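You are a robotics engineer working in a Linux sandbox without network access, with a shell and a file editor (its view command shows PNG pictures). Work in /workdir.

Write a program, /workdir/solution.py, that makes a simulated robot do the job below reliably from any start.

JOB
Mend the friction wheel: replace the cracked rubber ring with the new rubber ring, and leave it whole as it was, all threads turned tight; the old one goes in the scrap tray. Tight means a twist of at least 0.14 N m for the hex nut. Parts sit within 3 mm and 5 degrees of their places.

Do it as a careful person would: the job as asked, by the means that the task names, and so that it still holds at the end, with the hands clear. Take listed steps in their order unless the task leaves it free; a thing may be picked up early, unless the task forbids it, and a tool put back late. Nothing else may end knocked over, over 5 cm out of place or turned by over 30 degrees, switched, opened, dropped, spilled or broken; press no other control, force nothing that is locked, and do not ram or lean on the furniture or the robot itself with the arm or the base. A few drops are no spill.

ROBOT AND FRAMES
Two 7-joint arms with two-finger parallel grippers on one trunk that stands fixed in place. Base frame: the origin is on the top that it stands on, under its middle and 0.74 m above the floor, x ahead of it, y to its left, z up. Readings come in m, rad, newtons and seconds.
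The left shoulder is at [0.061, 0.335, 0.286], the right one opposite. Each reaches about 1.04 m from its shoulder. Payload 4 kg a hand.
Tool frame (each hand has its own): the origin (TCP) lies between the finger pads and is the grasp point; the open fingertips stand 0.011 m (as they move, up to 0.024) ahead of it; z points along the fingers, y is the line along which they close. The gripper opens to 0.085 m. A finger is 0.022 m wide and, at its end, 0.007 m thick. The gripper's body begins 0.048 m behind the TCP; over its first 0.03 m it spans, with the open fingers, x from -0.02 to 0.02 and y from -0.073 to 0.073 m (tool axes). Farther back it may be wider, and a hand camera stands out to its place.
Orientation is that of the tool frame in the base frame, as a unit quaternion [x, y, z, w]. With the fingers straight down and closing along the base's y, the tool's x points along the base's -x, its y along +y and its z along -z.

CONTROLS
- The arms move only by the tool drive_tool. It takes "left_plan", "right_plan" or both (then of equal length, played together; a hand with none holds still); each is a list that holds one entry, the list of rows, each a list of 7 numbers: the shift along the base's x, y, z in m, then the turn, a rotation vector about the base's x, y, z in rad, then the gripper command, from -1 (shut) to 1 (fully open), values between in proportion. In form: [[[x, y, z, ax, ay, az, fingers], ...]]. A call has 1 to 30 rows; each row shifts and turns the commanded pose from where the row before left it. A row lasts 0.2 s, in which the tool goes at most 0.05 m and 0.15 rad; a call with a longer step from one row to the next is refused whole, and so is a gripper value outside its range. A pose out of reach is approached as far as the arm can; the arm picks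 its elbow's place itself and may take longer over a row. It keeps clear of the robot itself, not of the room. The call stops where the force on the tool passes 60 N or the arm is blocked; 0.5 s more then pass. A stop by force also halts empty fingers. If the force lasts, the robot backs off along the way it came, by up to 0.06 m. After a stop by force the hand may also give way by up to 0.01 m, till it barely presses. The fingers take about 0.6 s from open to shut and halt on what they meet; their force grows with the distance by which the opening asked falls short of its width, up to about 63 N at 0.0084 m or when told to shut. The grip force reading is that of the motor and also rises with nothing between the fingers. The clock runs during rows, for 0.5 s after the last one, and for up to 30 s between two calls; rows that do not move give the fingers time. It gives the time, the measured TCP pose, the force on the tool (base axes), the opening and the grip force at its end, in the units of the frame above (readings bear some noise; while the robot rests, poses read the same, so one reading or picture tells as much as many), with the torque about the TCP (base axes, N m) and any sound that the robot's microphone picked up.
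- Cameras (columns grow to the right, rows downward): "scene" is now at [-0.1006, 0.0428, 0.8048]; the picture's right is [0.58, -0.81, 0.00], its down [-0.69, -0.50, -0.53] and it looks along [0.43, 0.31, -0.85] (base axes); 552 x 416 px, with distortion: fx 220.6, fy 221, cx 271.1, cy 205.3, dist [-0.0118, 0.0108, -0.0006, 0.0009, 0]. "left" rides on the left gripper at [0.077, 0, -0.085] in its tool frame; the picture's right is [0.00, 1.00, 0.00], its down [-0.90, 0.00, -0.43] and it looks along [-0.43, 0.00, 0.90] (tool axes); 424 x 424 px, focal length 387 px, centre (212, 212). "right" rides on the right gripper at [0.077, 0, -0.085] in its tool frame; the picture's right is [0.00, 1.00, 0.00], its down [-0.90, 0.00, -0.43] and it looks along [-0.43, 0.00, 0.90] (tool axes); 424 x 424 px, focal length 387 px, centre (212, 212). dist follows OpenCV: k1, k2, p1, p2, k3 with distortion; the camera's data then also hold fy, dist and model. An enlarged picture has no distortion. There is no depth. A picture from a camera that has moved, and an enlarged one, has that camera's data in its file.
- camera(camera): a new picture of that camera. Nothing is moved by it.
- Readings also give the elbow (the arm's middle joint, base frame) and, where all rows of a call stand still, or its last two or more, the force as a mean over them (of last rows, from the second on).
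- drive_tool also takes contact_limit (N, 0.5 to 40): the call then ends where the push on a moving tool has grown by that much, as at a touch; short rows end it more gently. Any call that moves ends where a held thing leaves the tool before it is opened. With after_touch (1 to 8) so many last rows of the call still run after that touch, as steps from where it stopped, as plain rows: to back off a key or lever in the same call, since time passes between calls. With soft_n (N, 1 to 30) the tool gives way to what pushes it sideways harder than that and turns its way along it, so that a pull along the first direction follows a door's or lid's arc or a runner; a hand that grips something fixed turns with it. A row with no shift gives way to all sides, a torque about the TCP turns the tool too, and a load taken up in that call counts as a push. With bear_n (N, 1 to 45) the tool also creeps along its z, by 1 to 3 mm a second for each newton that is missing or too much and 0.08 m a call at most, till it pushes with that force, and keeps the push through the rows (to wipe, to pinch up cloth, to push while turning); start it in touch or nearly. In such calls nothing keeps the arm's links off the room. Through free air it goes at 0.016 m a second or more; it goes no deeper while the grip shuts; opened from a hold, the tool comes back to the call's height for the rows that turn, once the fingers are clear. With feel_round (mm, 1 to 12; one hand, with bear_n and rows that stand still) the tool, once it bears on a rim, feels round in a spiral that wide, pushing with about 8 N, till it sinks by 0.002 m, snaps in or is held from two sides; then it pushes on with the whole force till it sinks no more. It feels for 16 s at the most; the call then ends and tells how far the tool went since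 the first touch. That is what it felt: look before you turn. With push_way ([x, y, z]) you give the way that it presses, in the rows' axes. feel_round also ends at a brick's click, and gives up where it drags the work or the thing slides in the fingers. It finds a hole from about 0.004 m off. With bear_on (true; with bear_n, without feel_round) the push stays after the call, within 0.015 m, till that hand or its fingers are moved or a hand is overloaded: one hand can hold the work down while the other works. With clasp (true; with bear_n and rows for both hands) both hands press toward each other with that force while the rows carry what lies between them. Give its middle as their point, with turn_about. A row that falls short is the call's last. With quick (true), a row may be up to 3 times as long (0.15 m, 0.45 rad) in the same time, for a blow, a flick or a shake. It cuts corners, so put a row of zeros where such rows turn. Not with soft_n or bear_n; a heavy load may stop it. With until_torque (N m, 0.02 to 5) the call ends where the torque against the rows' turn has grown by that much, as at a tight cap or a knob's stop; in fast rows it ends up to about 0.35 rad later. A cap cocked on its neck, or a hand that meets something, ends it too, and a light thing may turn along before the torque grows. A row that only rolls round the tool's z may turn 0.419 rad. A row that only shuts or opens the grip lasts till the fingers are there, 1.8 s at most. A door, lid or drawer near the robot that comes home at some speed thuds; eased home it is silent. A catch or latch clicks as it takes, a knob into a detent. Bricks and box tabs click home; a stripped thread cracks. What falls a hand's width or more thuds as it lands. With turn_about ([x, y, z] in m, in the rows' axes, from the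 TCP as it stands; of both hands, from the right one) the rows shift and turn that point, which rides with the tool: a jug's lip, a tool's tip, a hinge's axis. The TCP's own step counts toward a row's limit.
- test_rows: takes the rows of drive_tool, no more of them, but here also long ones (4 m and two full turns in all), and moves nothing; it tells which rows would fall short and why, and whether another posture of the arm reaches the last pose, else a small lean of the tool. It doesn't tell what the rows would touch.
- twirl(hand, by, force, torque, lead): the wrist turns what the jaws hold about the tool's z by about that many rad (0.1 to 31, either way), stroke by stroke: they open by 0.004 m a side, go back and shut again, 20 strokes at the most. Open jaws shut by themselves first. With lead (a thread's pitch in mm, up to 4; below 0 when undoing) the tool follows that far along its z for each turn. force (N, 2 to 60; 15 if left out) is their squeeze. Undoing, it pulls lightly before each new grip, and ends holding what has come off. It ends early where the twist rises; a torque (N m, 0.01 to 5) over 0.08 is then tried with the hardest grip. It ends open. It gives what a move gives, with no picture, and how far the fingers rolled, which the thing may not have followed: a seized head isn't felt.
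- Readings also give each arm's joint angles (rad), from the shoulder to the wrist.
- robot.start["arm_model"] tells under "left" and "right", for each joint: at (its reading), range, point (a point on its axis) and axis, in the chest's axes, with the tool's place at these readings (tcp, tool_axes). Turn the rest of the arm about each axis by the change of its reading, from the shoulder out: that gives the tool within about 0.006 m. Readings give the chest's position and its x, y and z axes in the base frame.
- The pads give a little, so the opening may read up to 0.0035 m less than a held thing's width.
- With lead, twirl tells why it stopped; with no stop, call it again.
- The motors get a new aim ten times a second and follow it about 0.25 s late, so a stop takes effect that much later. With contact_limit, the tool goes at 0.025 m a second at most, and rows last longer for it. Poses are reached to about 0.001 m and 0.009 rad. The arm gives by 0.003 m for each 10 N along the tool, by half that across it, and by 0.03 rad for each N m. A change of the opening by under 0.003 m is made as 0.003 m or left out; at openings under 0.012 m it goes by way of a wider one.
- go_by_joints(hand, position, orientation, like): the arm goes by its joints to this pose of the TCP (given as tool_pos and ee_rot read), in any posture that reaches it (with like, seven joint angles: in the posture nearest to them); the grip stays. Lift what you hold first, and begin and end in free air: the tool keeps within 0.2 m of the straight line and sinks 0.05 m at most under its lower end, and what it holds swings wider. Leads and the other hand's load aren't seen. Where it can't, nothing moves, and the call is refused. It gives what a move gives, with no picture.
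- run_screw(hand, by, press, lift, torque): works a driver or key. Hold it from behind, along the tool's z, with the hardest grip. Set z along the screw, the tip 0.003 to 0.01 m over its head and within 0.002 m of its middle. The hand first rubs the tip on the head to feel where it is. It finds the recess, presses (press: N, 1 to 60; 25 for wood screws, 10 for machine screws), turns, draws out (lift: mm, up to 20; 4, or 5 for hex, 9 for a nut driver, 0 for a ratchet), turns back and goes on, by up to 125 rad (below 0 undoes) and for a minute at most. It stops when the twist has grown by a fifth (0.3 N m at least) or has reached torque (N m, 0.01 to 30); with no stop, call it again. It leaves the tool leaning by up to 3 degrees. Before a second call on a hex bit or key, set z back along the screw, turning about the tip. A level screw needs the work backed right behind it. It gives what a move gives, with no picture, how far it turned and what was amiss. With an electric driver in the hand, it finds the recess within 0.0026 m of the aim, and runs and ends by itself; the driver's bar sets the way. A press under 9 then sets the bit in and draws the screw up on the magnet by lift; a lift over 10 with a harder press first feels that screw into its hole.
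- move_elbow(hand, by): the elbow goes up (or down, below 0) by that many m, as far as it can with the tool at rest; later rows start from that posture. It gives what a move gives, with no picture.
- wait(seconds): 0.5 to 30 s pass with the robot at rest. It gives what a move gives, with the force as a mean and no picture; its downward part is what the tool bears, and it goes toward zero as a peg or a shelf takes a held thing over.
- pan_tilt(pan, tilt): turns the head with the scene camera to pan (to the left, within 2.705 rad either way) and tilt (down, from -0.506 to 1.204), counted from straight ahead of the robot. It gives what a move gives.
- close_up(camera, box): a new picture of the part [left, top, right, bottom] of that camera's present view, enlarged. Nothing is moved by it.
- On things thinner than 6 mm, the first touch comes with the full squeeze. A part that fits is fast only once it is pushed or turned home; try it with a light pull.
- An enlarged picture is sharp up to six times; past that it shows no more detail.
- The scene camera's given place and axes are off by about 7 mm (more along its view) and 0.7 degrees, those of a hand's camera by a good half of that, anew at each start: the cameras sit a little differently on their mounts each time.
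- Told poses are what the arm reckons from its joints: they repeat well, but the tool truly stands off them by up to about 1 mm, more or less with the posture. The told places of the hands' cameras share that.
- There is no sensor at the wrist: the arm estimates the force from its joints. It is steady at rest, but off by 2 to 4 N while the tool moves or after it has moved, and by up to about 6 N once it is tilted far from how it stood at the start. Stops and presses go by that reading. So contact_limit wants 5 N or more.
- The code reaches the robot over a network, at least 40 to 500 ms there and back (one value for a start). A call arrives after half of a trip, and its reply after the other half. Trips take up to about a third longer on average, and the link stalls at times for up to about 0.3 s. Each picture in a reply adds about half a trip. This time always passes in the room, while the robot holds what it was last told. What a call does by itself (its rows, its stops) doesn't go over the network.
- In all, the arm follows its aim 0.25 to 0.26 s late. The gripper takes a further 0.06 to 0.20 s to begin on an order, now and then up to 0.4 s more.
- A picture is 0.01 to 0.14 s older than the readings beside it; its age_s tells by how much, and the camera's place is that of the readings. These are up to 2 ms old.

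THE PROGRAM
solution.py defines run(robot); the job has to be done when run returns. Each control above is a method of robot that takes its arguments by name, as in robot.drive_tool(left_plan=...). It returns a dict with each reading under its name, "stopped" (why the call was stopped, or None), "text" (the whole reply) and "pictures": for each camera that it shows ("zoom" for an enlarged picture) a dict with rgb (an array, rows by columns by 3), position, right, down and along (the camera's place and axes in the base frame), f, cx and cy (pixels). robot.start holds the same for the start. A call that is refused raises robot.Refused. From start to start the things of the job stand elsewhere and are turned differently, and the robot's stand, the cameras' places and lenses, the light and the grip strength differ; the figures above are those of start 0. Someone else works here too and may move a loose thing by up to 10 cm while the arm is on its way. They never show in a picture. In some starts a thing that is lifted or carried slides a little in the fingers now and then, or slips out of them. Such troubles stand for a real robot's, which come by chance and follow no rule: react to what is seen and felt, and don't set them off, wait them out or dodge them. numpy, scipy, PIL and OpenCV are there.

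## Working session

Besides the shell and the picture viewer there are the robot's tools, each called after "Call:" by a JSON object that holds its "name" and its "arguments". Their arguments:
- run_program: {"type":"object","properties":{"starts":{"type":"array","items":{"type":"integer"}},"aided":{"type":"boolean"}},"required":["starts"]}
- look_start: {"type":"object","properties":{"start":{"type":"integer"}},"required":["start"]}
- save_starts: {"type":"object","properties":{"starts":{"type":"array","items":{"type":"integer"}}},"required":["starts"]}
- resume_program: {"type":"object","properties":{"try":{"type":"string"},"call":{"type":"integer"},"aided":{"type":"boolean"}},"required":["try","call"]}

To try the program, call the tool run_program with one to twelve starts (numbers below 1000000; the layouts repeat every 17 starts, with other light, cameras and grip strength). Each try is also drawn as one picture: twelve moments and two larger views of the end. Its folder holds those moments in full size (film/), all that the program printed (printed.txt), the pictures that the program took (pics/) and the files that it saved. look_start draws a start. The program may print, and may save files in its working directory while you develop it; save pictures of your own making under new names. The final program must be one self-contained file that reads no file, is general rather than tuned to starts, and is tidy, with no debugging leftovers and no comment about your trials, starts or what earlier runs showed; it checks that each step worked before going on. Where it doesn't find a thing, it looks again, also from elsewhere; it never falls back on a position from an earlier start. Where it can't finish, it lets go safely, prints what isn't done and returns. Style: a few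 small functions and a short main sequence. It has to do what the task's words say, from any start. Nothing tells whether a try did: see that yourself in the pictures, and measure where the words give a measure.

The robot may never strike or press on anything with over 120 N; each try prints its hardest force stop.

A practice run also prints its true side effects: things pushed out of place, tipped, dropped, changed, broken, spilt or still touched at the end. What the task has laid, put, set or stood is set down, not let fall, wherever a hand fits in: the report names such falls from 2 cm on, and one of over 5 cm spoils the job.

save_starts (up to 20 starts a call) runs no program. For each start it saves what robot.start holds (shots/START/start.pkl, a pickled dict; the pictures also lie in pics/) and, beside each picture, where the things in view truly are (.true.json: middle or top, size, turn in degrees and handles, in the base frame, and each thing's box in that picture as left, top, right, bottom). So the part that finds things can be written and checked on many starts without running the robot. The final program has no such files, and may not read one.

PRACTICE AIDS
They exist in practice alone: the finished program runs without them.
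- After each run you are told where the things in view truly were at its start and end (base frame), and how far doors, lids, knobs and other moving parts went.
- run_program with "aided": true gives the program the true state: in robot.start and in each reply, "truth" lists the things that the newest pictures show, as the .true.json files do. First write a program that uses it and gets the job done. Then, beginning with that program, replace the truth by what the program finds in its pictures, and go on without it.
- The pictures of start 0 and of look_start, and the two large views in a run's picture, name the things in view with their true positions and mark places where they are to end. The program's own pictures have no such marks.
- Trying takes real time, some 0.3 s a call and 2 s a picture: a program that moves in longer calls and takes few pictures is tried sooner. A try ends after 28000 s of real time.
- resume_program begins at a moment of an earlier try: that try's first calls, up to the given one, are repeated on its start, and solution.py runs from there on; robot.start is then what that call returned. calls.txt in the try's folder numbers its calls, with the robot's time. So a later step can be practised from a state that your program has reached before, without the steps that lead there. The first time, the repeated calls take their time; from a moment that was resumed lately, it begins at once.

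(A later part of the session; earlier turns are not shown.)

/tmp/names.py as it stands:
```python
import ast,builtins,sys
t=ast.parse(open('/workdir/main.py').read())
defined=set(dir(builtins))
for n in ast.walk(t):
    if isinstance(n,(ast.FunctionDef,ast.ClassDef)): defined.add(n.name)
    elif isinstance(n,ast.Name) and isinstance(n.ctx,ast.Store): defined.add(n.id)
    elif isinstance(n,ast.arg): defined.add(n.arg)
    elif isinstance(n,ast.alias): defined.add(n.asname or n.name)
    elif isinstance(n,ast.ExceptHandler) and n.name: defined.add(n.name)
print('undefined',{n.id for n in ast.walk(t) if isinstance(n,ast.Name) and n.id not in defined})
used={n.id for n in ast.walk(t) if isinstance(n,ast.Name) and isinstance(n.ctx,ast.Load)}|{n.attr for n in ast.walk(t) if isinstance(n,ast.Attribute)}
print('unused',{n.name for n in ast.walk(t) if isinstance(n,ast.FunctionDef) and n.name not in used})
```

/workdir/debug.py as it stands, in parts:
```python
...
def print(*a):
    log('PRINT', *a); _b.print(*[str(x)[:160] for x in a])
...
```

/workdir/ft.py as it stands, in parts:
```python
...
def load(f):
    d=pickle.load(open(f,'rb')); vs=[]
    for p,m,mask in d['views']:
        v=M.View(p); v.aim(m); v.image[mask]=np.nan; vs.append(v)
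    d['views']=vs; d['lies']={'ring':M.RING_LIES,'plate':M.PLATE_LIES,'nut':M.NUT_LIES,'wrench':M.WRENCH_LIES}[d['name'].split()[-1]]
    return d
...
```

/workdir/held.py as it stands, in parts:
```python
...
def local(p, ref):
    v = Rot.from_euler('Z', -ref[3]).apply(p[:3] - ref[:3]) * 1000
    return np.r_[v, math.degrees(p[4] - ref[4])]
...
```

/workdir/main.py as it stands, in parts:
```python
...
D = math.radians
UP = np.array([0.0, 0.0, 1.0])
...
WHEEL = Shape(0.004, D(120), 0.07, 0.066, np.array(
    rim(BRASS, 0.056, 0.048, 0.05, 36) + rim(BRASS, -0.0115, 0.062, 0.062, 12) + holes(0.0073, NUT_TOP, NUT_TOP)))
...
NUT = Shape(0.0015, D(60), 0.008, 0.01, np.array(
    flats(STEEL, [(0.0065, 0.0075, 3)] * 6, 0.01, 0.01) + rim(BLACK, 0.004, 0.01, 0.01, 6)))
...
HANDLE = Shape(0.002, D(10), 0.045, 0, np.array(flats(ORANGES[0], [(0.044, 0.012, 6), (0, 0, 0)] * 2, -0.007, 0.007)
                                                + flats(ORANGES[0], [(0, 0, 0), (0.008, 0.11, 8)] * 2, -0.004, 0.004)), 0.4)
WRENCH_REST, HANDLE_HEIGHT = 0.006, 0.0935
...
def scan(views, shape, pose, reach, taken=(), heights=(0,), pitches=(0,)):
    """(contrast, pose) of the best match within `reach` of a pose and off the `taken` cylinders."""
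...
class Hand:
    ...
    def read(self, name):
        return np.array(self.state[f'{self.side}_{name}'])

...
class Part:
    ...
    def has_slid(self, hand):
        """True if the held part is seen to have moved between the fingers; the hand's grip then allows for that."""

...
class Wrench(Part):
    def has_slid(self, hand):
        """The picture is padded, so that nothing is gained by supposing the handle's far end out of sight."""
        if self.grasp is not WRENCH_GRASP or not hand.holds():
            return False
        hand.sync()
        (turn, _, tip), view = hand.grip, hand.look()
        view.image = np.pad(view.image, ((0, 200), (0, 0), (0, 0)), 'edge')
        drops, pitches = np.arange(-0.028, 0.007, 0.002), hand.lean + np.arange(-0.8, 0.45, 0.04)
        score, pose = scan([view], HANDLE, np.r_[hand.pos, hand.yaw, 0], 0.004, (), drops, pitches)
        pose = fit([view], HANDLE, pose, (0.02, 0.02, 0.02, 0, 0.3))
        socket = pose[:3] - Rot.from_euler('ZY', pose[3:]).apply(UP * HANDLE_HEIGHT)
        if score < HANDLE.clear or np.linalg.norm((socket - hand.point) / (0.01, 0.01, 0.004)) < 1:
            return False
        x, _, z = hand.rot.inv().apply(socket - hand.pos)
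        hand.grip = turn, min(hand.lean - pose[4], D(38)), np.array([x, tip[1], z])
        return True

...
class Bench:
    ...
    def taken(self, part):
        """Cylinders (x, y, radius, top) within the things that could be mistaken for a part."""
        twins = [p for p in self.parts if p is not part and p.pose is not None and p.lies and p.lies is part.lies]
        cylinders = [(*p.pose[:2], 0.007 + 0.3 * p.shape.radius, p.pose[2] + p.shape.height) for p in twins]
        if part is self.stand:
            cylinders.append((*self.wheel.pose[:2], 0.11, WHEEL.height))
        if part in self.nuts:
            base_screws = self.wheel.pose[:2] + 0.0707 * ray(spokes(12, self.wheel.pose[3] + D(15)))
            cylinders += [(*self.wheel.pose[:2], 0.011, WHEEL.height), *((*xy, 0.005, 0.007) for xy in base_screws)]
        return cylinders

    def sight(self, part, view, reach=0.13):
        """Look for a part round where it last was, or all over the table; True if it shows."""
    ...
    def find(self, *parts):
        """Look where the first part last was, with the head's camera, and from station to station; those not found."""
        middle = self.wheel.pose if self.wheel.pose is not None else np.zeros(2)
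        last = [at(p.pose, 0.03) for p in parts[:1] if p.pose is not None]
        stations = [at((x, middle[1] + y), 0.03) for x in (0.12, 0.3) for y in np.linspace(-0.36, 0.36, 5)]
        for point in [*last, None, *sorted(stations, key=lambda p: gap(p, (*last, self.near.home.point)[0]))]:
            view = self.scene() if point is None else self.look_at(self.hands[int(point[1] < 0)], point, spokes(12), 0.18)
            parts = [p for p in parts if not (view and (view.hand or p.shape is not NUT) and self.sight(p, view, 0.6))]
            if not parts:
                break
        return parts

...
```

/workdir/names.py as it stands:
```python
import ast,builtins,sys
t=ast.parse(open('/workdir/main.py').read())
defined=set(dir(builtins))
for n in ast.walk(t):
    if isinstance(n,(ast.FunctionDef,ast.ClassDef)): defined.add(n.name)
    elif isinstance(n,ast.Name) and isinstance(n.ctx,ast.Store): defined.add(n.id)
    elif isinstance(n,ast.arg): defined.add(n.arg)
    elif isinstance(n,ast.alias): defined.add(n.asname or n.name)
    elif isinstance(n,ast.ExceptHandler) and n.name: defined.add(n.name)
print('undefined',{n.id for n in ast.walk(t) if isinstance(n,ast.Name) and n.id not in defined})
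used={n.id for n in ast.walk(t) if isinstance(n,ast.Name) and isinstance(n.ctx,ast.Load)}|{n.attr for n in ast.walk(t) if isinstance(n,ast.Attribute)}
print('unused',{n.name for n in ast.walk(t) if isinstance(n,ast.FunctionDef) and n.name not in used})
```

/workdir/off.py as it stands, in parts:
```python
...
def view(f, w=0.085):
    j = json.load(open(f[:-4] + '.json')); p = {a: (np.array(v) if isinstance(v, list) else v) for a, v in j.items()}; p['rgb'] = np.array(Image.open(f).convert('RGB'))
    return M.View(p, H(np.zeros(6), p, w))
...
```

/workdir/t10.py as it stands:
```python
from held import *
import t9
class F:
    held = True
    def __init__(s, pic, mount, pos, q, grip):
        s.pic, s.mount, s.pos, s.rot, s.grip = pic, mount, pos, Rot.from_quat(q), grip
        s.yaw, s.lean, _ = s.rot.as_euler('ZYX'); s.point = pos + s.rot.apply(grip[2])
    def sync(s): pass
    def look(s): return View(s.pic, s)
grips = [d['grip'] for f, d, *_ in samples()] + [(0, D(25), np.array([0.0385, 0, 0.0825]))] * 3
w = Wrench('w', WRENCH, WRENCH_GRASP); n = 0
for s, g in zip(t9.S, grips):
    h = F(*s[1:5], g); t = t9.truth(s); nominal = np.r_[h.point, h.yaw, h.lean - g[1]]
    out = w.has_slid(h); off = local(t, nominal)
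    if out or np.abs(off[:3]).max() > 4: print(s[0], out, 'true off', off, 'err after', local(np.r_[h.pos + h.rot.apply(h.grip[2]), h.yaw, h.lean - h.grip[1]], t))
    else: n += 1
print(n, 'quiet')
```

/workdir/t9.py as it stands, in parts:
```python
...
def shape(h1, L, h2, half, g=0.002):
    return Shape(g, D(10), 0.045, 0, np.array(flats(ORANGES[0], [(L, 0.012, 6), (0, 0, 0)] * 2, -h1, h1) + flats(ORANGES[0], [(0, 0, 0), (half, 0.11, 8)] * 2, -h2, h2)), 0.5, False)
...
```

```bash
cd /workdir && python3 - <<'EOF'
s = open('main.py').read()
s = s.replace('''        drops, pitches = np.arange(-0.028, 0.007, 0.002), hand.lean + np.arange(-0.8, 0.45, 0.04)
        score, pose = scan([view], HANDLE, np.r_[hand.pos, hand.yaw, 0], 0.004, (), drops, pitches)
''', '''        drops, pitches = np.arange(-0.03, 0.009, 0.002), hand.lean + np.arange(-0.8, 0.45, 0.04)
        score, pose = scan([view], HANDLE, np.r_[hand.point + UP * HANDLE_HEIGHT, hand.yaw, 0], 0.006, (), drops, pitches)
''')
s = s.replace('''            cylinders.append((*self.wheel.pose[:2], 0.11, WHEEL.height))''', '''            cylinders += [(*p.pose[:2], 0.1, p.shape.height) for p in (self.wheel, self.tray)]''')
s = s.replace('''            parts = [p for p in parts if not (view and (view.hand or p.shape is not NUT) and self.sight(p, view, 0.6))]''',
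'''            parts = [p for p in parts if not (view and (view.hand or p.shape is not NUT)
                                              and (self.sight(p, view) or self.sight(p, view, 0.6)))]''')
open('main.py', 'w').write(s)
EOF
grep -E "calibrate" runs/083_start404/log.txt; ls runs/083_start404/pics | grep png | sed -n 10,32p | tr '\n' ' '; python3 t10.py | cut -c1-110 | awk '{print $1, $2, $(NF-4), $(NF-3), $(NF-2), $(NF-1), $NF}' | tr '\n' ';'
```

```text
<< calibrate  right -> None [0.1516 0.0712 0.0003 0.0008 0.    ] [ -0.4382  -1.9807  -2.2747   0.3225  -1.396  -12.6031]
<< calibrate  left -> None [0.1503 0.0699 0.0003 0.0002 0.    ] [ 0.1876  0.0107 -6.2483 -5.489  -1.2805 -2.3883]
036_left.png 040_left.png 043_left.png 048_left.png 052_left.png 060_left.png 067_left.png 081_left.png 087_left.png 093_right.png 100_right.png 107_right.png 122_right.png 134_right.png 144_left.png 150_left.png 158_left.png 166_left.png 259_right.png 339_right.png 418_right.png 430_right.png 433_right.png Traceback (most recent call last):
  File "/workdir/t10.py", line 14, in <module>
    out = w.has_slid(h); off = local(t, nominal)
  File "/workdir/main.py", line 564, in has_slid
    if self.grasp is not WRENCH_GRASP or not hand.holds():
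                                             ^^^^^^^^^^
AttributeError: 'F' object has no attribute 'holds'. Did you mean: 'held'?
```

```bash
cd /workdir && sed -i 's/    def sync(s): pass/    def sync(s): pass\n    def holds(s): return True/' t10.py && cat >> t10.py <<'EOF'
import json
from PIL import Image
mount = np.array([0.1876, 0.0107, -6.2483, -5.489, -1.2805, -2.3883]) / 1000
for f, g, c, tilt in (('067', (0, D(25), np.array([0.0381, 0, 0.0818])), [0.196, 0.09, 0.125], 39), ('081', (0, D(-17), np.array([-0.0132, 0, 0.11])), [0.249, -0.064, 0.144], 3), ('087', (0, 0, np.array([0.0036, 0, 0.1142])), [0.24, -0.2, 0.116], 14), ('060', (0, D(25), np.array([0.0381, 0, 0.0818])), [0.196, 0.09, 0.125], 39)):
    p = {a: (np.array(v) if isinstance(v, list) else v) for a, v in json.load(open(f'runs/083_start404/pics/{f}_left.json')).items()}; p['rgb'] = np.array(Image.open(f'runs/083_start404/pics/{f}_left.png').convert('RGB'))
    rot = Rot.align_vectors([p['right'], p['along']], [[0, 1, 0], [-0.4305, 0, 0.9026]])[0]; pos = p['position'] - rot.apply([0.077, 0, -0.085])
    h = F(p, mount, pos, rot.as_quat(), g); print(f, h.point * 1000, '%.0f' % math.degrees(h.lean), w.has_slid(h), '%.1f' % math.degrees(h.grip[1]), h.grip[2] * 1000)
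EOF
python3 t10.py | sed -E 's/true off.*err after//; s/ +/ /g' | tr '\n' ';'
```

```text
068_start325/held_3 True [-3. -0.3 0.5 1.5];068_start325/held_4 True [ 0.6 -0.2 -0.4 1.1];068_start325/held_5 True [-2.4 0.2 0.7 1.2];068_start325/held_7 True [-1.8 0.7 -0.3 0.8];068_start325/held_8 True [ 1.5 0.3 -0.2 0.6];068_start349/held_7 True [-1.6 0.3 -0.8 1. ];075_start366/held_10 True [ 0.1 -0.1 -0.5 1. ];075_start378/held_10 True [-2.2 0.6 -0.5 0.3];075_start391/held_5 True [ 0.9 0.2 -0.4 0.3];076_start372/held_2 False [-6.3 -0.7 -1.5 3. ];076_start372/held_4 True [1.3 0. 1.5 1.9];076_start372/held_6 False [-10.6 -0.2 -10.8 8.1];076_start372/held_7 False [ 6.6 -0.1 -16. 7.7];076_start372/held_8 True [ 15.7 -0.2 1.2 -13.3];076_start374/held_2 False [-7.4 -0.5 1.3 3.9];076_start374/held_3 False [-8.5 0.7 1.2 4.3];076_start376/held_4 True [2.7 0.2 0.5 0. ];076_start380/held_2 True [-2.7 -0. 0.4 1.8];076_start380/held_4 False [11.6 -0.3 1.4 -8.1];076_start380/held_6 True [-46.4 -0.1 31. 34.1];076_start380/held_7 False [-4.2 -0.4 2.6 2.9];076_start384/held_6 True [-1.2 0.1 -0.1 0.2];079_start389/pics/094 True [4.6 0.5 5.5 0.9];077_start389/pics/099 True [ 9.1 0.2 4.4 -0.2];078_start389/pics/105 True [8.7 0.2 4.6 0.1];147 quiet;067 [ 246. -104. 133.4] -17 True -10.1 [ 35.6 0. 118. ];081 [ 231.4 -186.4 66.5] -0 False -17.0 [-13.2 0. 110. ];087 [ 245.8 -210.3 48. ] -11 True -8.2 [-15.6 0. 160.7];060 [185.4 69.3 90.9] 25 True -16.7 [-13.1 0. 109.8];
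```

```bash
cd /workdir && python3 - <<'EOF'
s = open('t10.py').read()
s = s.replace("(('067', (0, D(25)", "(('060', (0, D(25)").replace("('081', (0, D(-17)", "('067', (0, D(-17)").replace("('087', (0, 0,", "('081', (0, 0,").replace(", ('060', (0, D(25), np.array([0.0381, 0, 0.0818])), [0.196, 0.09, 0.125], 39)):", "):")
s = s.replace("import t9", "import t9, main, time\nmain.HANDLE = HANDLE._replace(grain=float(sys.argv[1])); T0 = time.time()")
s = s.replace("    if out or np.abs(off[:3]).max() > 4: print(", "    err = local(np.r_[h.pos + h.rot.apply(h.grip[2]), h.yaw, h.lean - h.grip[1]], t)\n    if np.abs(err).max() > 4.5 or out and np.abs(off).max() < 3: print(")
s += "print(time.time() - T0)\n"
open('t10.py', 'w').write(s)
EOF
for g in 0.002 0.0015 0.001; do echo G $g; python3 t10.py $g | sed -E 's/true off.*err after//; s/ +/ /g' | tr '\n' ';'; echo; done
```

```text
G 0.002
076_start372/held_2 False [-6.3 -0.7 -1.5 3. ];076_start372/held_6 False [-10.6 -0.2 -10.8 8.1];076_start372/held_7 False [ 6.6 -0.1 -16. 7.7];076_start372/held_8 True [ 15.7 -0.2 1.2 -13.3];076_start374/held_2 False [-7.4 -0.5 1.3 3.9];076_start374/held_3 False [-8.5 0.7 1.2 4.3];076_start380/held_4 False [11.6 -0.3 1.4 -8.1];076_start380/held_6 True [-46.4 -0.1 31. 34.1];079_start389/pics/094 True [4.6 0.5 5.5 0.9];077_start389/pics/099 True [ 9.1 0.2 4.4 -0.2];078_start389/pics/105 True [8.7 0.2 4.6 0.1];161 quiet;060 [185.4 69.3 90.9] 25 True -16.7 [-13.1 0. 109.8];067 [248.9 -63.2 91.6] -17 False -17.0 [-13.2 0. 110. ];081 [ 239.8 -201. 62.4] -0 True -16.0 [-11.8 0. 109.9];12.70083236694336;
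G 0.0015
076_start372/held_2 False [-6.3 -0.7 -1.5 3. ];076_start372/held_6 False [-10.6 -0.2 -10.8 8.1];076_start372/held_7 False [ 6.6 -0.1 -16. 7.7];076_start372/held_8 True [ 22.2 -0.1 4. -18.9];076_start374/held_2 False [-7.4 -0.5 1.3 3.9];076_start374/held_3 False [-8.5 0.7 1.2 4.3];076_start380/held_4 False [11.6 -0.3 1.4 -8.1];079_start389/pics/094 True [4.3 0.5 5.6 1.1];077_start389/pics/099 True [13.8 0.2 -0.8 -4.2];078_start389/pics/105 True [8.5 0.2 4.6 0.2];162 quiet;060 [185.4 69.3 90.9] 25 True -16.6 [-13. 0. 109.8];067 [248.9 -63.2 91.6] -17 False -17.0 [-13.2 0. 110. ];081 [ 239.8 -201. 62.4] -0 True -16.0 [-11.8 0. 109.9];18.529650926589966;
G 0.001
076_start372/held_2 False [-6.3 -0.7 -1.5 3. ];076_start372/held_6 False [-10.6 -0.2 -10.8 8.1];076_start372/held_7 False [ 6.6 -0.1 -16. 7.7];076_start372/held_8 True [ 31. -0. 9.4 -26.4];076_start374/held_2 False [-7.4 -0.5 1.3 3.9];076_start374/held_3 False [-8.5 0.7 1.2 4.3];076_start380/held_4 False [11.6 -0.3 1.4 -8.1];079_start389/pics/094 True [4.3 0.5 5.6 1.1];077_start389/pics/099 True [ 9.2 0.2 1.3 -3.7];078_start389/pics/105 True [11.3 0.2 1. -4.5];162 quiet;060 [185.4 69.3 90.9] 25 True -20.4 [-16.7 0. 107.5];067 [248.9 -63.2 91.6] -17 False -17.0 [-13.2 0. 110. ];081 [ 239.8 -201. 62.4] -0 True -10.8 [ -8. 0. 113.2];54.52581739425659;
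```

```bash
cd /workdir && grep -n "HANDLE" main.py | head -20 && wc -l main.py && cat mk.sh
```

```text
136:HANDLE = Shape(0.002, D(10), 0.045, 0, np.array(flats(ORANGES[0], [(0.044, 0.012, 6), (0, 0, 0)] * 2, -0.007, 0.007)
138:WRENCH_REST, HANDLE_HEIGHT = 0.006, 0.0935
570:        score, pose = scan([view], HANDLE, np.r_[hand.point + UP * HANDLE_HEIGHT, hand.yaw, 0], 0.006, (), drops, pitches)
571:        pose = fit([view], HANDLE, pose, (0.02, 0.02, 0.02, 0, 0.3))
572:        socket = pose[:3] - Rot.from_euler('ZY', pose[3:]).apply(UP * HANDLE_HEIGHT)
573:        if score < HANDLE.clear or np.linalg.norm((socket - hand.point) / (0.01, 0.01, 0.004)) < 1:
1308 main.py
#!/bin/bash
# practice build: main.py + optional patch files + logging
cat main.py "$@" debug.py > solution.py && python3 -m py_compile solution.py; wc -l main.py
```

```bash
cd /workdir && sed -n 1,460p main.py
```

```text
"""Replace the cracked rubber ring of the friction wheel with the new one.

The arm beside the wheel breaks the nuts loose with the wrench. The other arm, which has
room to stand upright, takes the wheel apart, changes the ring and puts it together again.
"""
import math
from collections import namedtuple
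from contextlib import suppress
from itertools import product

import cv2
import numpy as np
from scipy.optimize import least_squares
from scipy.spatial.transform import Rotation as Rot

D = math.radians
UP = np.array([0.0, 0.0, 1.0])
TRIES = 14

# The robot: tool-frame points, the hand as balls (x, y, z, radius), and the room to leave round its posts.
OPEN = 0.085
FINGERTIPS, WRIST = np.array([0, 0, 0.0245]), np.array([0, 0, -0.31])
BALLS = np.array([(x, side * y, z, r) for x, y, z, r in (
    (-0.007, 0.017, 0.018, 0.005), (0.007, 0.017, 0.018, 0.005), (0, 0.04, -0.025, 0.02), (0, 0.05, -0.07, 0.025),
    (0, 0.01, -0.15, 0.035), (0, 0.01, -0.24, 0.04), (0.075, 0.025, -0.095, 0.025)) for side in (-1, 1)])
POSTS = (((0.0, 0.0), 0.16), ((0.06, 0.33), 0.14), ((0.06, -0.33), 0.14))
HOLD, PRESS = {}, dict(bear_n=8, push_way=[0, 0, -1])

# The wheel: heights of the seats, and the thread.
RING_SEAT, PLATE_SEAT, NUT_SEAT, THREAD_START, NUT_TOP = 0.033, 0.047, 0.05, 0.0575, 0.06
STUD_CIRCLE, STROKE_RISE = 0.035, 0.00125 / 6


class Trouble(Exception):
    """A step did not work."""


class Stopped(Trouble):
    """An arm did not get to the end of a move."""


class Failure(Exception):
    """A step did not work, however often it was tried."""


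class Seized(Failure):
    """A nut is too tight for the fingers."""


def wrap(angle, period=2 * math.pi):
    return (angle + period / 2) % period - period / 2


def at(xy, z):
    return np.array([xy[0], xy[1], z], float)


def ray(angle):
    return np.stack([np.cos(angle), np.sin(angle)], -1)


def bearing(v):
    return math.atan2(v[1], v[0])


def gap(a, b):
    return math.hypot(a[0] - b[0], a[1] - b[1])


def spokes(count, first=0.0):
    return first + np.arange(count) * 2 * math.pi / count


def easiest(options):
    """Tuples in the order of their first item, a cost; those that cannot be done are left out."""
    return sorted((option for option in options if option[0] < math.inf), key=lambda option: option[0])


def attitude(yaw, lean):
    """Fingers down, the camera's side facing `yaw`, the hand leaning that way by `lean`."""
    return Rot.from_euler('ZYX', [yaw, lean, math.pi])


# ---------------------------------------------------------------- what the things look like

# A material: weights on log(red, green, blue) that make it stand out by about 1, and its hue (red/green, green/blue).
BRASS, STEEL, RED = np.array([(0, 2, -2, 0.15, 0.9), (5, 0, -5, 0, 0), (2, -2, 0, 0.9, 0)])
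GREY, BLACK, SHINY_BRASS = np.array([(3, 0, -3, 0, 0), (-0.6, -0.6, -0.6, 0, 0), (0, 2.8, -2, 0.15, 0.9)])
ORANGES = np.array([(2, -2, 0, 0.65, 0.75), (0, 2, -2, 0.65, 0.75)])
# Weights that turn a step in those logs into steps in brightness and in hue.
CHANGE = np.array([(0.4, 4, 0), (0.4, -4, 3), (0.4, 0, -3)])

# An outline. grain: the step of a search; period: the turn after which it looks the same, 0 if round;
# clear: the contrast at which it counts as seen; anywhere: it is told from any background, not only the usual one.
Shape = namedtuple('Shape', 'grain period radius height edges clear anywhere', defaults=[0.5, False])
# How a thing is taken: `wall` from its axis and `rise` over its foot, by the tool's point `pad`.
# In a tight spot one of the `shifts` along the pads helps. The hand then pitches by `pitch` to stand it up.
# A negative lean is the same grasp with the hand turned over.
Grasp = namedtuple('Grasp', 'turns leans wall rise pad opening squeeze width shifts pitch', defaults=[[0], 0])
# A way in which a fallen thing may lie. whole: its outline tells enough to take it straight to its place.
Lie = namedtuple('Lie', 'shape grasp pitches whole')


def rim(tint, radius, foot, top, count, centre=(0, 0)):
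    """Edge points (x, y, normal, foot, top, tint) of a round wall; a negative radius is a hole."""
    return [[*(centre + radius * n), *n, foot, top, *tint] for n in ray(spokes(count))]


def flats(tint, sides, foot, top, centre=(0, 0)):
    """Edge points of a prism; a side is its distance from the axis, its width and its number of points."""
    return [[*(centre + depth * n + width * s * np.array([-n[1], n[0]])), *n, foot, top, *tint]
            for n, (depth, width, count) in zip(ray(spokes(len(sides))), sides) for s in np.linspace(-0.35, 0.35, count)]


def holes(radius, foot, top):
    return [e for centre in STUD_CIRCLE * ray(spokes(3)) for e in rim(BRASS, -radius, foot, top, 10, centre)]


def ring_shape(tint):
    return Shape(0.006, 0, 0.063, 0.014, np.array(rim(tint, 0.063, 0.002, 0.012, 24) + rim(tint, -0.046, 0.002, 0.012, 24)))


DISC = Shape(0.008, 0, 0.07, 0.066, np.array(rim(SHINY_BRASS, 0.056, 0.048, 0.05, 24)), 0.6)
WHEEL = Shape(0.004, D(120), 0.07, 0.066, np.array(
    rim(BRASS, 0.056, 0.048, 0.05, 36) + rim(BRASS, -0.0115, 0.062, 0.062, 12) + holes(0.0073, NUT_TOP, NUT_TOP)))
PLATE = Shape(0.003, D(120), 0.056, 0.017, np.array(rim(BRASS, 0.056, 0.001, 0.003, 36) + holes(0.0048, 0, 0.003)))
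NUT = Shape(0.0015, D(60), 0.008, 0.01, np.array(
    flats(STEEL, [(0.0065, 0.0075, 3)] * 6, 0.01, 0.01) + rim(BLACK, 0.004, 0.01, 0.01, 6)))
NEW_RING, OLD_RING, SCRAP_RING = ring_shape(BLACK), ring_shape(GREY), ring_shape(-RED)
TRAY = Shape(0.012, D(90), 0.115, 0.03, np.array(flats(RED, [(0.085, 0.17, 5)] * 4, 0.004, 0.03)))
STAND = Shape(0.005, D(90), 0.05, 0.038, np.array(flats(BLACK, [(0.035, 0.07, 5)] * 4, 0, 0.038)))
WRENCH = Shape(0.006, D(180), 0.047, 0.102, np.array(
    [e for tint in ORANGES for e in flats(tint, [(0.045, 0.01, 2), (0.008, 0.1, 5)] * 2, 0.087, 0.101)]), 0.62)
CLOSE_WRENCH = Shape(0.006, D(180), 0.047, 0.102, np.array(
    flats(ORANGES[0], [(0.045, 0.01, 3), (0.008, 0.1, 5)] * 2, 0.087, 0.101)), 0.55, True)
HANDLE = Shape(0.002, D(10), 0.045, 0, np.array(flats(ORANGES[0], [(0.044, 0.012, 6), (0, 0, 0)] * 2, -0.007, 0.007)
                                                + flats(ORANGES[0], [(0, 0, 0), (0.008, 0.11, 8)] * 2, -0.004, 0.004)), 0.4)
WRENCH_REST, HANDLE_HEIGHT = 0.006, 0.0935

NUT_GRASP = Grasp([D(30)], [0, D(12), D(20)], 0, 0.002, FINGERTIPS, 0.024, 0.009, 0.013)
PLATE_GRASP = Grasp(spokes(6), [0, D(12)], 0, 0.005, FINGERTIPS, 0.045, 0.02, 0.0327)
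RING_GRASP = Grasp([D(90), D(-90)], [0, D(10), D(20)], 0.0545, 0.005, FINGERTIPS, 0.033, 0.008, 0.0182)
WRENCH_GRASP = Grasp(spokes(2), [D(25)], 0, 0.091, np.zeros(3), 0.04, 0, 0.0156)

TILTED_RING = Shape(0.006, 0, 0.063, 0.014, np.array(
    rim(GREY, 0.063, 0.002, 0.012, 32) + rim(GREY, -0.046, 0.002, 0.012, 12)), 0.64, True)
TILTED_PLATE = Shape(0.005, 0, 0.056, 0.017, np.array(
    rim(BRASS, 0.056, 0.001, 0.003, 32) + rim(BRASS, -0.0115, 0.017, 0.017, 4)), 0.64, True)
STANDING_NUT = Shape(0.0014, D(60), 0.008, 0.01, np.array(
    flats(STEEL, [(0.0065, 0.006, 3)] * 6, 0.01, 0.01) + rim(STEEL, -0.004, 0.01, 0.01, 12)), 0.64, True)
LYING_NUT = Shape(0.0014, D(180), 0.008, 0.007, np.array(
    flats(STEEL, [(0.005, 0.006, 4), (0.00375, 0.009, 5)] * 2, 0.0065, 0.0065)), 0.64, True)
SHANK = (flats(STEEL, [(0, 0, 0), (0.004, 0.06, 4)] * 2, 0, 0, (0.055, 0))
         + flats(STEEL, [(0, 0, 0), (0.01, 0.02, 2), (0.012, 0.014, 2), (0.01, 0.02, 2)], 0, 0, (0.012, 0)))
LYING_WRENCH = Shape(0.004, D(360), 0.1, 0.01, np.array(
    flats(ORANGES[0], [(0.008, 0.1, 6), (0.045, 0.01, 2)] * 2, -0.005, 0.005, (0.094, 0)) + SHANK), 0.56, True)
PROPPED_WRENCH = Shape(0.004, D(360), 0.1, 0.01, np.array(
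    rim(ORANGES[0], 0.008, -0.043, 0.043, 14, (0.094, 0)) + SHANK), 0.5, True)
RING_LIES = [Lie(TILTED_RING, RING_GRASP, np.arange(0.05, 0.9, 0.15), True)]
PLATE_LIES = [Lie(TILTED_PLATE, PLATE_GRASP, np.arange(0.05, 0.9, 0.15), False)]
LOOSE_NUT_GRASP = NUT_GRASP._replace(shifts=[0, -0.008])
NUDGE = LOOSE_NUT_GRASP._replace(turns=spokes(12), leans=[0], rise=0.0065, opening=0)
NUT_LIES = [Lie(STANDING_NUT, LOOSE_NUT_GRASP, [0], False),
            Lie(LYING_NUT, LOOSE_NUT_GRASP._replace(turns=spokes(2), rise=-0.005, squeeze=0.006, pitch=D(55)), [0], False)]
SHANK_GRASP = Grasp([0], np.radians([20, 35, -35]), 0.048, -0.0075, FINGERTIPS, 0.025, 0, 0.008, [0], D(90))
PROP_GRASP = Grasp([0], np.radians([65, 45, 25, -65, -45, -25]), 0.091, 0.012, np.zeros(3), 0.04, 0, 0.0156, [0], D(90))
WRENCH_LIES = [Lie(WRENCH._replace(clear=0.64, anywhere=True), WRENCH_GRASP, [0], False),
               Lie(LYING_WRENCH, SHANK_GRASP, np.arange(-0.8, 0.5, 0.2), False),
               Lie(PROPPED_WRENCH, PROP_GRASP, np.arange(-0.55, -0.1, 0.14), False)]


# ---------------------------------------------------------------- seeing

class View:
    """A picture with its camera. A hand's camera is corrected by its mount, and its empty fingers are blanked out."""

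    def __init__(self, picture, hand=None):
        self.picture, self.hand = picture, hand
        self.image = cv2.GaussianBlur(np.log(picture['rgb'].astype(np.float32) + 12), (0, 0), 0.8)
        self.aim(hand.mount if hand else np.zeros(6))
        for side in (-1, 1) if hand and not hand.held else ():
            inner = hand.read('gripper_width') / 2 - 0.002
            finger = [(x, side * y, z) for x in (-0.015, 0.015)
                      for y, z in ((inner, 0.026), (inner + 0.014, 0.026), (inner, -0.035), (0.075, -0.035))]
            self.hide(hand.read('tool_pos') + Rot.from_quat(hand.read('ee_rot')).apply(finger))

    def hide(self, corners):
        cv2.fillConvexPoly(self.image, cv2.convexHull(self.project(corners).astype(np.int32)), (math.nan,) * 3)

    def aim(self, mount):
        told = np.array([self.picture[k] for k in ('right', 'down', 'along')])
        self.mount = mount
        self.position = self.picture['position'] + mount[:3] @ told
        self.axes = Rot.from_rotvec(mount[3:]).as_matrix() @ told

    def project(self, points):
        p, (right, down, along) = self.picture, np.tensordot(self.axes, points - self.position, (1, -1))
        along = np.maximum(along, 1e-3)
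        return np.stack([p['f'] * right / along + (p['cx'] - 0.5), p.get('fy', p['f']) * down / along + (p['cy'] - 0.5)], -1)

    def colours(self, points):
        """Log colours at a table of points; NaN where they are out of sight."""
        return cv2.remap(self.image, self.project(points).astype(np.float32), None, cv2.INTER_LINEAR,
                         borderValue=(math.nan,) * 3)


def outline(view, shape, pose):
    """The shape's silhouette at pose (x, y, z, angle, pitch): points and their normals."""
    edges, turn = shape.edges, Rot.from_euler('ZY', pose[3:])
    normals = turn.apply(np.c_[edges[:, 2:4], np.zeros(len(edges))])
    foot, top = (pose[:3] + turn.apply(edges[:, [0, 1, k]]) for k in (4, 5))
    facing = np.sum(normals * (view.position - top), axis=1, keepdims=True) > 0
    return np.where(facing, foot, top), normals


def standout(shape, inside, outside):
    """How much the colours inside the shape's edges stand out from those outside."""
    if shape.anywhere:
        return np.linalg.norm((inside - outside) @ CHANGE, axis=-1)
    return np.sum((inside - outside) * shape.edges[:, 6:9], axis=-1)


def contrast(view, shape, pose, shifts):
    """How well the outline shows, from 0 to 1, at each shift from the pose."""
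    points, normals = outline(view, shape, pose)
    inside, outside = (view.colours(points + side * shape.grain * normals + shifts[:, None]) for side in (-1, 1))
    steps = standout(shape, inside, outside)
    if shape.anywhere:
        hues = shape.edges[:, 9:]
        uneven = standout(shape, inside, np.roll(inside, 1, axis=1))
        off_hue = np.linalg.norm(np.diff(inside) + hues, axis=-1) / (0.4 + 0.4 * np.linalg.norm(hues, axis=1))
        steps /= (steps + 3 * uneven + 0.15) * (1 + off_hue ** 4)
    else:
        steps = np.tanh(steps)
    return np.nansum(steps, axis=1) / np.maximum(np.isfinite(steps).sum(axis=1), 0.6 * len(normals))


def trace(view, shape, pose, span):
    """Where the picture's edges lie within `span` of the outline: pixels, and normals weighted by contrast."""
    points, normals = outline(view, shape, pose)
    offsets = np.linspace(-span, span, 25)
    colours = view.colours(points + offsets[:, None, None] * normals)
    profiles = standout(shape, colours[0], colours).T
    profiles[np.isnan(profiles).any(axis=1)] = 0
    rises = np.maximum(np.gradient(profiles, axis=1), 0)
    peaks = np.maximum(rises - 0.5 * rises.max(axis=1, keepdims=True), 0) + 1e-9
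    found = points + normals * (peaks @ offsets / peaks.sum(axis=1))[:, None]
    tangents = np.cross(normals, Rot.from_euler('ZY', pose[3:]).apply(UP))
    along = view.project(found + 0.001 * tangents) - view.project(found)
    weights = np.tanh(rises.sum(axis=1)) / (np.linalg.norm(along, axis=1) + 1e-9)
    return view.project(found), along[:, ::-1] * (1, -1) * weights[:, None]


def fit(views, shape, pose, play=(0.02, 0.02, 0, 1, 0), mount_play=(0,) * 6):
    """The pose, and within `mount_play` the camera's mount, that lay the outline best on the edges."""
    start, scale = np.r_[pose, views[0].mount], np.r_[play, mount_play]
    free, best = scale > 0, start.copy()

    def misses(change):
        best[free] = start[free] + change * scale[free]
        found = [change]
        for view, (pixels, normals) in zip(views, traces):
            view.aim(best[5:].copy())
            found.append(np.sum((view.project(outline(view, shape, best[:5])[0]) - pixels) * normals, axis=1))
        return np.concatenate(found)

    change, pixel = np.zeros(free.sum()), np.linalg.norm(views[0].position - pose[:3]) / views[0].picture['f']
    for span in (1.5, 0.9, 0.5):
        traces = [trace(view, shape, best[:5], max(span * shape.grain, 3 * pixel)) for view in views]
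        change = least_squares(misses, change, loss='soft_l1', f_scale=0.7).x
        misses(change)
    return best[:5]


def scan(views, shape, pose, reach, taken=(), heights=(0,), pitches=(0,)):
    """(contrast, pose) of the best match within `reach` of a pose and off the `taken` cylinders."""
    steps = np.arange(-reach, reach + 1e-6, shape.grain)
    shifts = np.stack(np.meshgrid(steps, steps, heights), -1).reshape(-1, 3)
    centres = pose[:3] + shifts
    pixels = views[0].project(centres + UP * shape.height) / views[0].image.shape[1::-1]
    wanted = (np.abs(pixels - 0.5) < 0.7).all(axis=1) & (np.abs(centres[:, 0] - 0.18) < 0.24)
    for *spot, radius, _ in taken:
        wanted &= np.linalg.norm(centres[:, :2] - spot, axis=1) > radius
    shifts, best = shifts[wanted], (0, pose)
    for pitch in pitches:
        count = max(1, round(shape.period / D(10) if shape.period else 25 * abs(pitch)))
        for turn in wrap(np.arange(count) / count, 1) * (shape.period or D(360)):
            for some in np.array_split(shifts, len(shifts) // 20000 + 1) if len(shifts) else ():
                turned = pose + (0, 0, 0, turn, pitch)
                scores = contrast(views[0], shape, turned, some)
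                likely = np.argsort(-scores)[:1 + len(some) // 20]
                scores = np.mean([scores[likely], *(contrast(view, shape, turned, some[likely]) for view in views[1:])], axis=0)
                if scores.max() > best[0]:
                    best = scores.max(), turned + (*some[likely[scores.argmax()]], 0, 0)
    return best


def locate(view, shape, pose, reach, taken=()):
    """The pose of a shape that lies level within `reach` of the given pose; None if it does not show."""
    score, pose = scan([view], shape, pose, reach, taken)
    return fit([view], shape, pose) if score > shape.clear else None


def match(views, lie, point, reach, taken):
    """(contrast to spare, pose, lie) of a thing that may lie at any height and slope within `reach` of a point."""
    heights = np.arange(0, 0.075, min(4 * lie.shape.grain, 0.012))
    pose = scan(views, lie.shape, np.r_[point[:2], 0, 0, 0], reach, taken, heights, lie.pitches)[1]
    pose = fit(views, lie.shape, pose, (0.02, 0.02, 0.02, 1, 0.3 * (len(lie.pitches) > 1)))
    score = (pose[2] > -0.012) * np.mean([contrast(view, lie.shape, pose, np.zeros((1, 3))) for view in views])
    return score - lie.shape.clear, pose, lie


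def locate_fallen(views, lies, point, reach, taken):
    """The best match among the ways in which a thing may lie."""
    for view, (*spot, radius, top) in product(views, taken):
        view.hide(np.c_[spot + radius * ray(spokes(12)), np.full(12, top)])
    return max((match(views, lie, point, reach, taken) for lie in lies), key=lambda found: found[0])


def bare_table(views):
    """Points of the blue top, each with its distance from anything else."""
    cells = np.stack(np.meshgrid(np.arange(0, 0.48, 0.01), np.arange(-0.8, 0.8, 0.01), [0.0]), -1)[:, :, 0]
    warmths = [view.colours(cells) @ (1, 0, -1) for view in views]
    blue = np.any([warmth < np.nanpercentile(warmth, 20) + 0.2 for warmth in warmths], axis=0).astype(np.uint8)
    room = 0.01 * cv2.distanceTransform(np.pad(blue, 1), cv2.DIST_L2, 5)[1:-1, 1:-1]
    return cells[::2, ::2].reshape(-1, 3), room[::2, ::2].ravel()


# ---------------------------------------------------------------- moving

class Stance(namedtuple('Stance', 'point yaw lean tip', defaults=[FINGERTIPS])):
    """A pose of a hand: its tool-frame point `tip` lies at `point`."""

    def of(self, local):
        return self.point + attitude(self.yaw, self.lean).apply(local - self.tip)

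    def by(self, tip):
        return self._replace(point=self.of(tip), tip=tip)

    def raised(self, height):
        return self._replace(point=self.point + UP * height)

    def retreat(self):
        """Legs that draw the open fingers away: upward, or first back along themselves if they lie low."""
        if abs(self.lean) < D(40):
            return [self.by(FINGERTIPS).raised(0.05)._asdict()]
        back = Stance(self.of(FINGERTIPS - UP * 0.05), self.yaw, self.lean)
        return [back._asdict(), back.raised(0.07)._replace(lean=0)._asdict()]

    def reach_test(self, swing):
        """Legs that show whether an arm can work from here."""
        return [self._asdict(), dict(yaw=self.yaw + swing), *(self.retreat() if abs(self.lean) >= D(40) else [])]


def route(a, b, shoulder):
    """Waypoints from a to b, bent round the trunk and the arms' bases, and widely round the arm's own shoulder."""
    points = np.linspace(a[:2], b[:2], 2 + int(gap(a, b) / 0.08))
    for post, widest in (*POSTS, (shoulder, 0.27)):
        for p in points[1:-1]:
            room = min(widest, *(gap(end, post) + 0.4 * gap(end, p) for end in (a, b)))
            if gap(p, post) < room:
                p[0] = post[0] + math.sqrt(room ** 2 - (p[1] - post[1]) ** 2)
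    return points


class Hand:
    """An arm. A leg of its moves is a dict with any of a Stance's fields and the fingers' width."""

    def __init__(self, robot, side):
        self.robot, self.side, self.state = robot, side, robot.start
        self.sign = 1 if side == 'left' else -1
        self.shoulder = np.array([0.061, 0.335 * self.sign, 0.286])
        self.tip, self.width, self.mount = FINGERTIPS, OPEN, np.zeros(6)
        self.wheel = self.home = self.held = self.grip = self.aimed = None
        self.yaw = self.ahead(self.read('tool_pos')) - self.sign * self.read('joint angles')[6]
        self.sync()

    def read(self, name):
        return np.array(self.state[f'{self.side}_{name}'])

    def ahead(self, point):
        return bearing(point - self.shoulder)

    def sync(self):
        """Plan on from the measured pose."""
        self.pos, self.rot = self.read('tool_pos'), Rot.from_quat(self.read('ee_rot'))
        yaw, self.lean, _ = self.rot.as_euler('ZYX')
        self.yaw += wrap(yaw - self.yaw)

    @property
    def point(self):
        return self.pos + self.rot.apply(self.tip)

    @property
    def stance(self):
        return Stance(self.point, self.yaw, self.lean, self.tip)

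    def look(self):
        return View(self.robot.camera(camera=self.side)['pictures'][self.side], self)

    def rows(self, legs, step, turn):
        pos, rot, yaw, lean, width, tip, rows = self.pos, self.rot, self.yaw, self.lean, self.width, self.tip, []
        for leg in legs:
            tip, width = leg.get('tip', tip), leg.get('width', width)
            now = np.array([*(pos + rot.apply(tip)), yaw, lean])
            yaw, lean = leg.get('yaw', yaw), leg.get('lean', lean)
            goal = np.array([*leg.get('point', now[:3]), yaw, lean])
            sweep = math.hypot(*(goal - now)[3:])
            way = np.linalg.norm((goal - now)[:3]) + sweep * np.linalg.norm(tip)
            for q in np.linspace(now, goal, 1 + max(1, math.ceil(max(sweep / turn, way / step))))[1:]:
                r = attitude(*q[3:])
                p = q[:3] - r.apply(tip)
                rows.append([*(p - pos).tolist(), *(r * rot.inv()).as_rotvec().tolist(), min(2 * width / OPEN - 1, 1)])
                pos, rot = p, r
        return rows, (pos, rot, yaw, lean, width, tip)

    def can(self, *legs):
        try:
            reply = self.robot.test_rows(**{self.side + '_plan': [self.rows(legs, 0.6, 1.3)[0]]})
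        except self.robot.Refused:
            return False
        return 'fall short' not in reply['text']

    def go(self, *legs, step=0.035, turn=0.13, **options):
        """Drive the legs; True if a touch ended them."""
        rows, goal = self.rows(legs, step, turn)
        for i in range(0, len(rows), 30):
            try:
                self.state = self.robot.drive_tool(**{self.side + '_plan': [rows[i:i + 30]]}, **options)
            except self.robot.Refused as refusal:
                raise Stopped(f'the {self.side} arm refused: {refusal}')
            stopped = self.state['stopped'] or ('out of reach' in self.state['text'] and 'out of reach')
            if stopped:
                break
        self.pos, self.rot, self.yaw, self.lean, self.width, self.tip = goal
        if stopped:
            self.sync()
            if 'as much as was asked' not in self.state['text'] and 'feel_round' not in options:
                raise Stopped(f'the {self.side} arm stopped: {stopped}')
        return bool(stopped)

    def lower(self, stance, slack=0.0):
        """Come straight down to a stance, or `slack` past it, until something is touched; the height left."""
        self.tip = stance.tip
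        for _ in range(2):
            self.sync()
            above = stance.raised(self.point[2] - stance.point[2])
            touched = self.go(above._asdict(), HOLD, stance.raised(-slack)._asdict(), HOLD, step=0.005, contact_limit=7)
            self.sync()
            left = self.point[2] - stance.point[2]
            if not touched or left < 0.002:
                break
            self.go(dict(point=self.point + UP * 0.003))
        return left

    def feel_round(self, stance, radius):
        """Bear down and search round for a way in; the height left to the stance."""
        self.go(HOLD, HOLD, feel_round=radius, **PRESS)
        self.sync()
        return self.point[2] - stance.point[2]
```

```bash
cd /workdir && sed -i 's/^HANDLE = Shape(0.002, D(10)/HANDLE = Shape(0.0015, D(10)/' main.py && sed -i 's/^                                                + flats(ORANGES\[0\], \[(0, 0, 0), (0.008, 0.11, 8)\]/                                                 + flats(ORANGES[0], [(0, 0, 0), (0.008, 0.11, 8)]/' main.py && sed -n 134,139p main.py && python3 names.py; cp main.py main_v15.py; cp main.py solution.py; python3 -m py_compile solution.py && echo ok
```

```text
CLOSE_WRENCH = Shape(0.006, D(180), 0.047, 0.102, np.array(
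    flats(ORANGES[0], [(0.045, 0.01, 3), (0.008, 0.1, 5)] * 2, 0.087, 0.101)), 0.55, True)
HANDLE = Shape(0.0015, D(10), 0.045, 0, np.array(flats(ORANGES[0], [(0.044, 0.012, 6), (0, 0, 0)] * 2, -0.007, 0.007)
                                                 + flats(ORANGES[0], [(0, 0, 0), (0.008, 0.11, 8)] * 2, -0.004, 0.004)), 0.4)
WRENCH_REST, HANDLE_HEIGHT = 0.006, 0.0935

undefined set()
unused {'run', '__init__'}
ok
```

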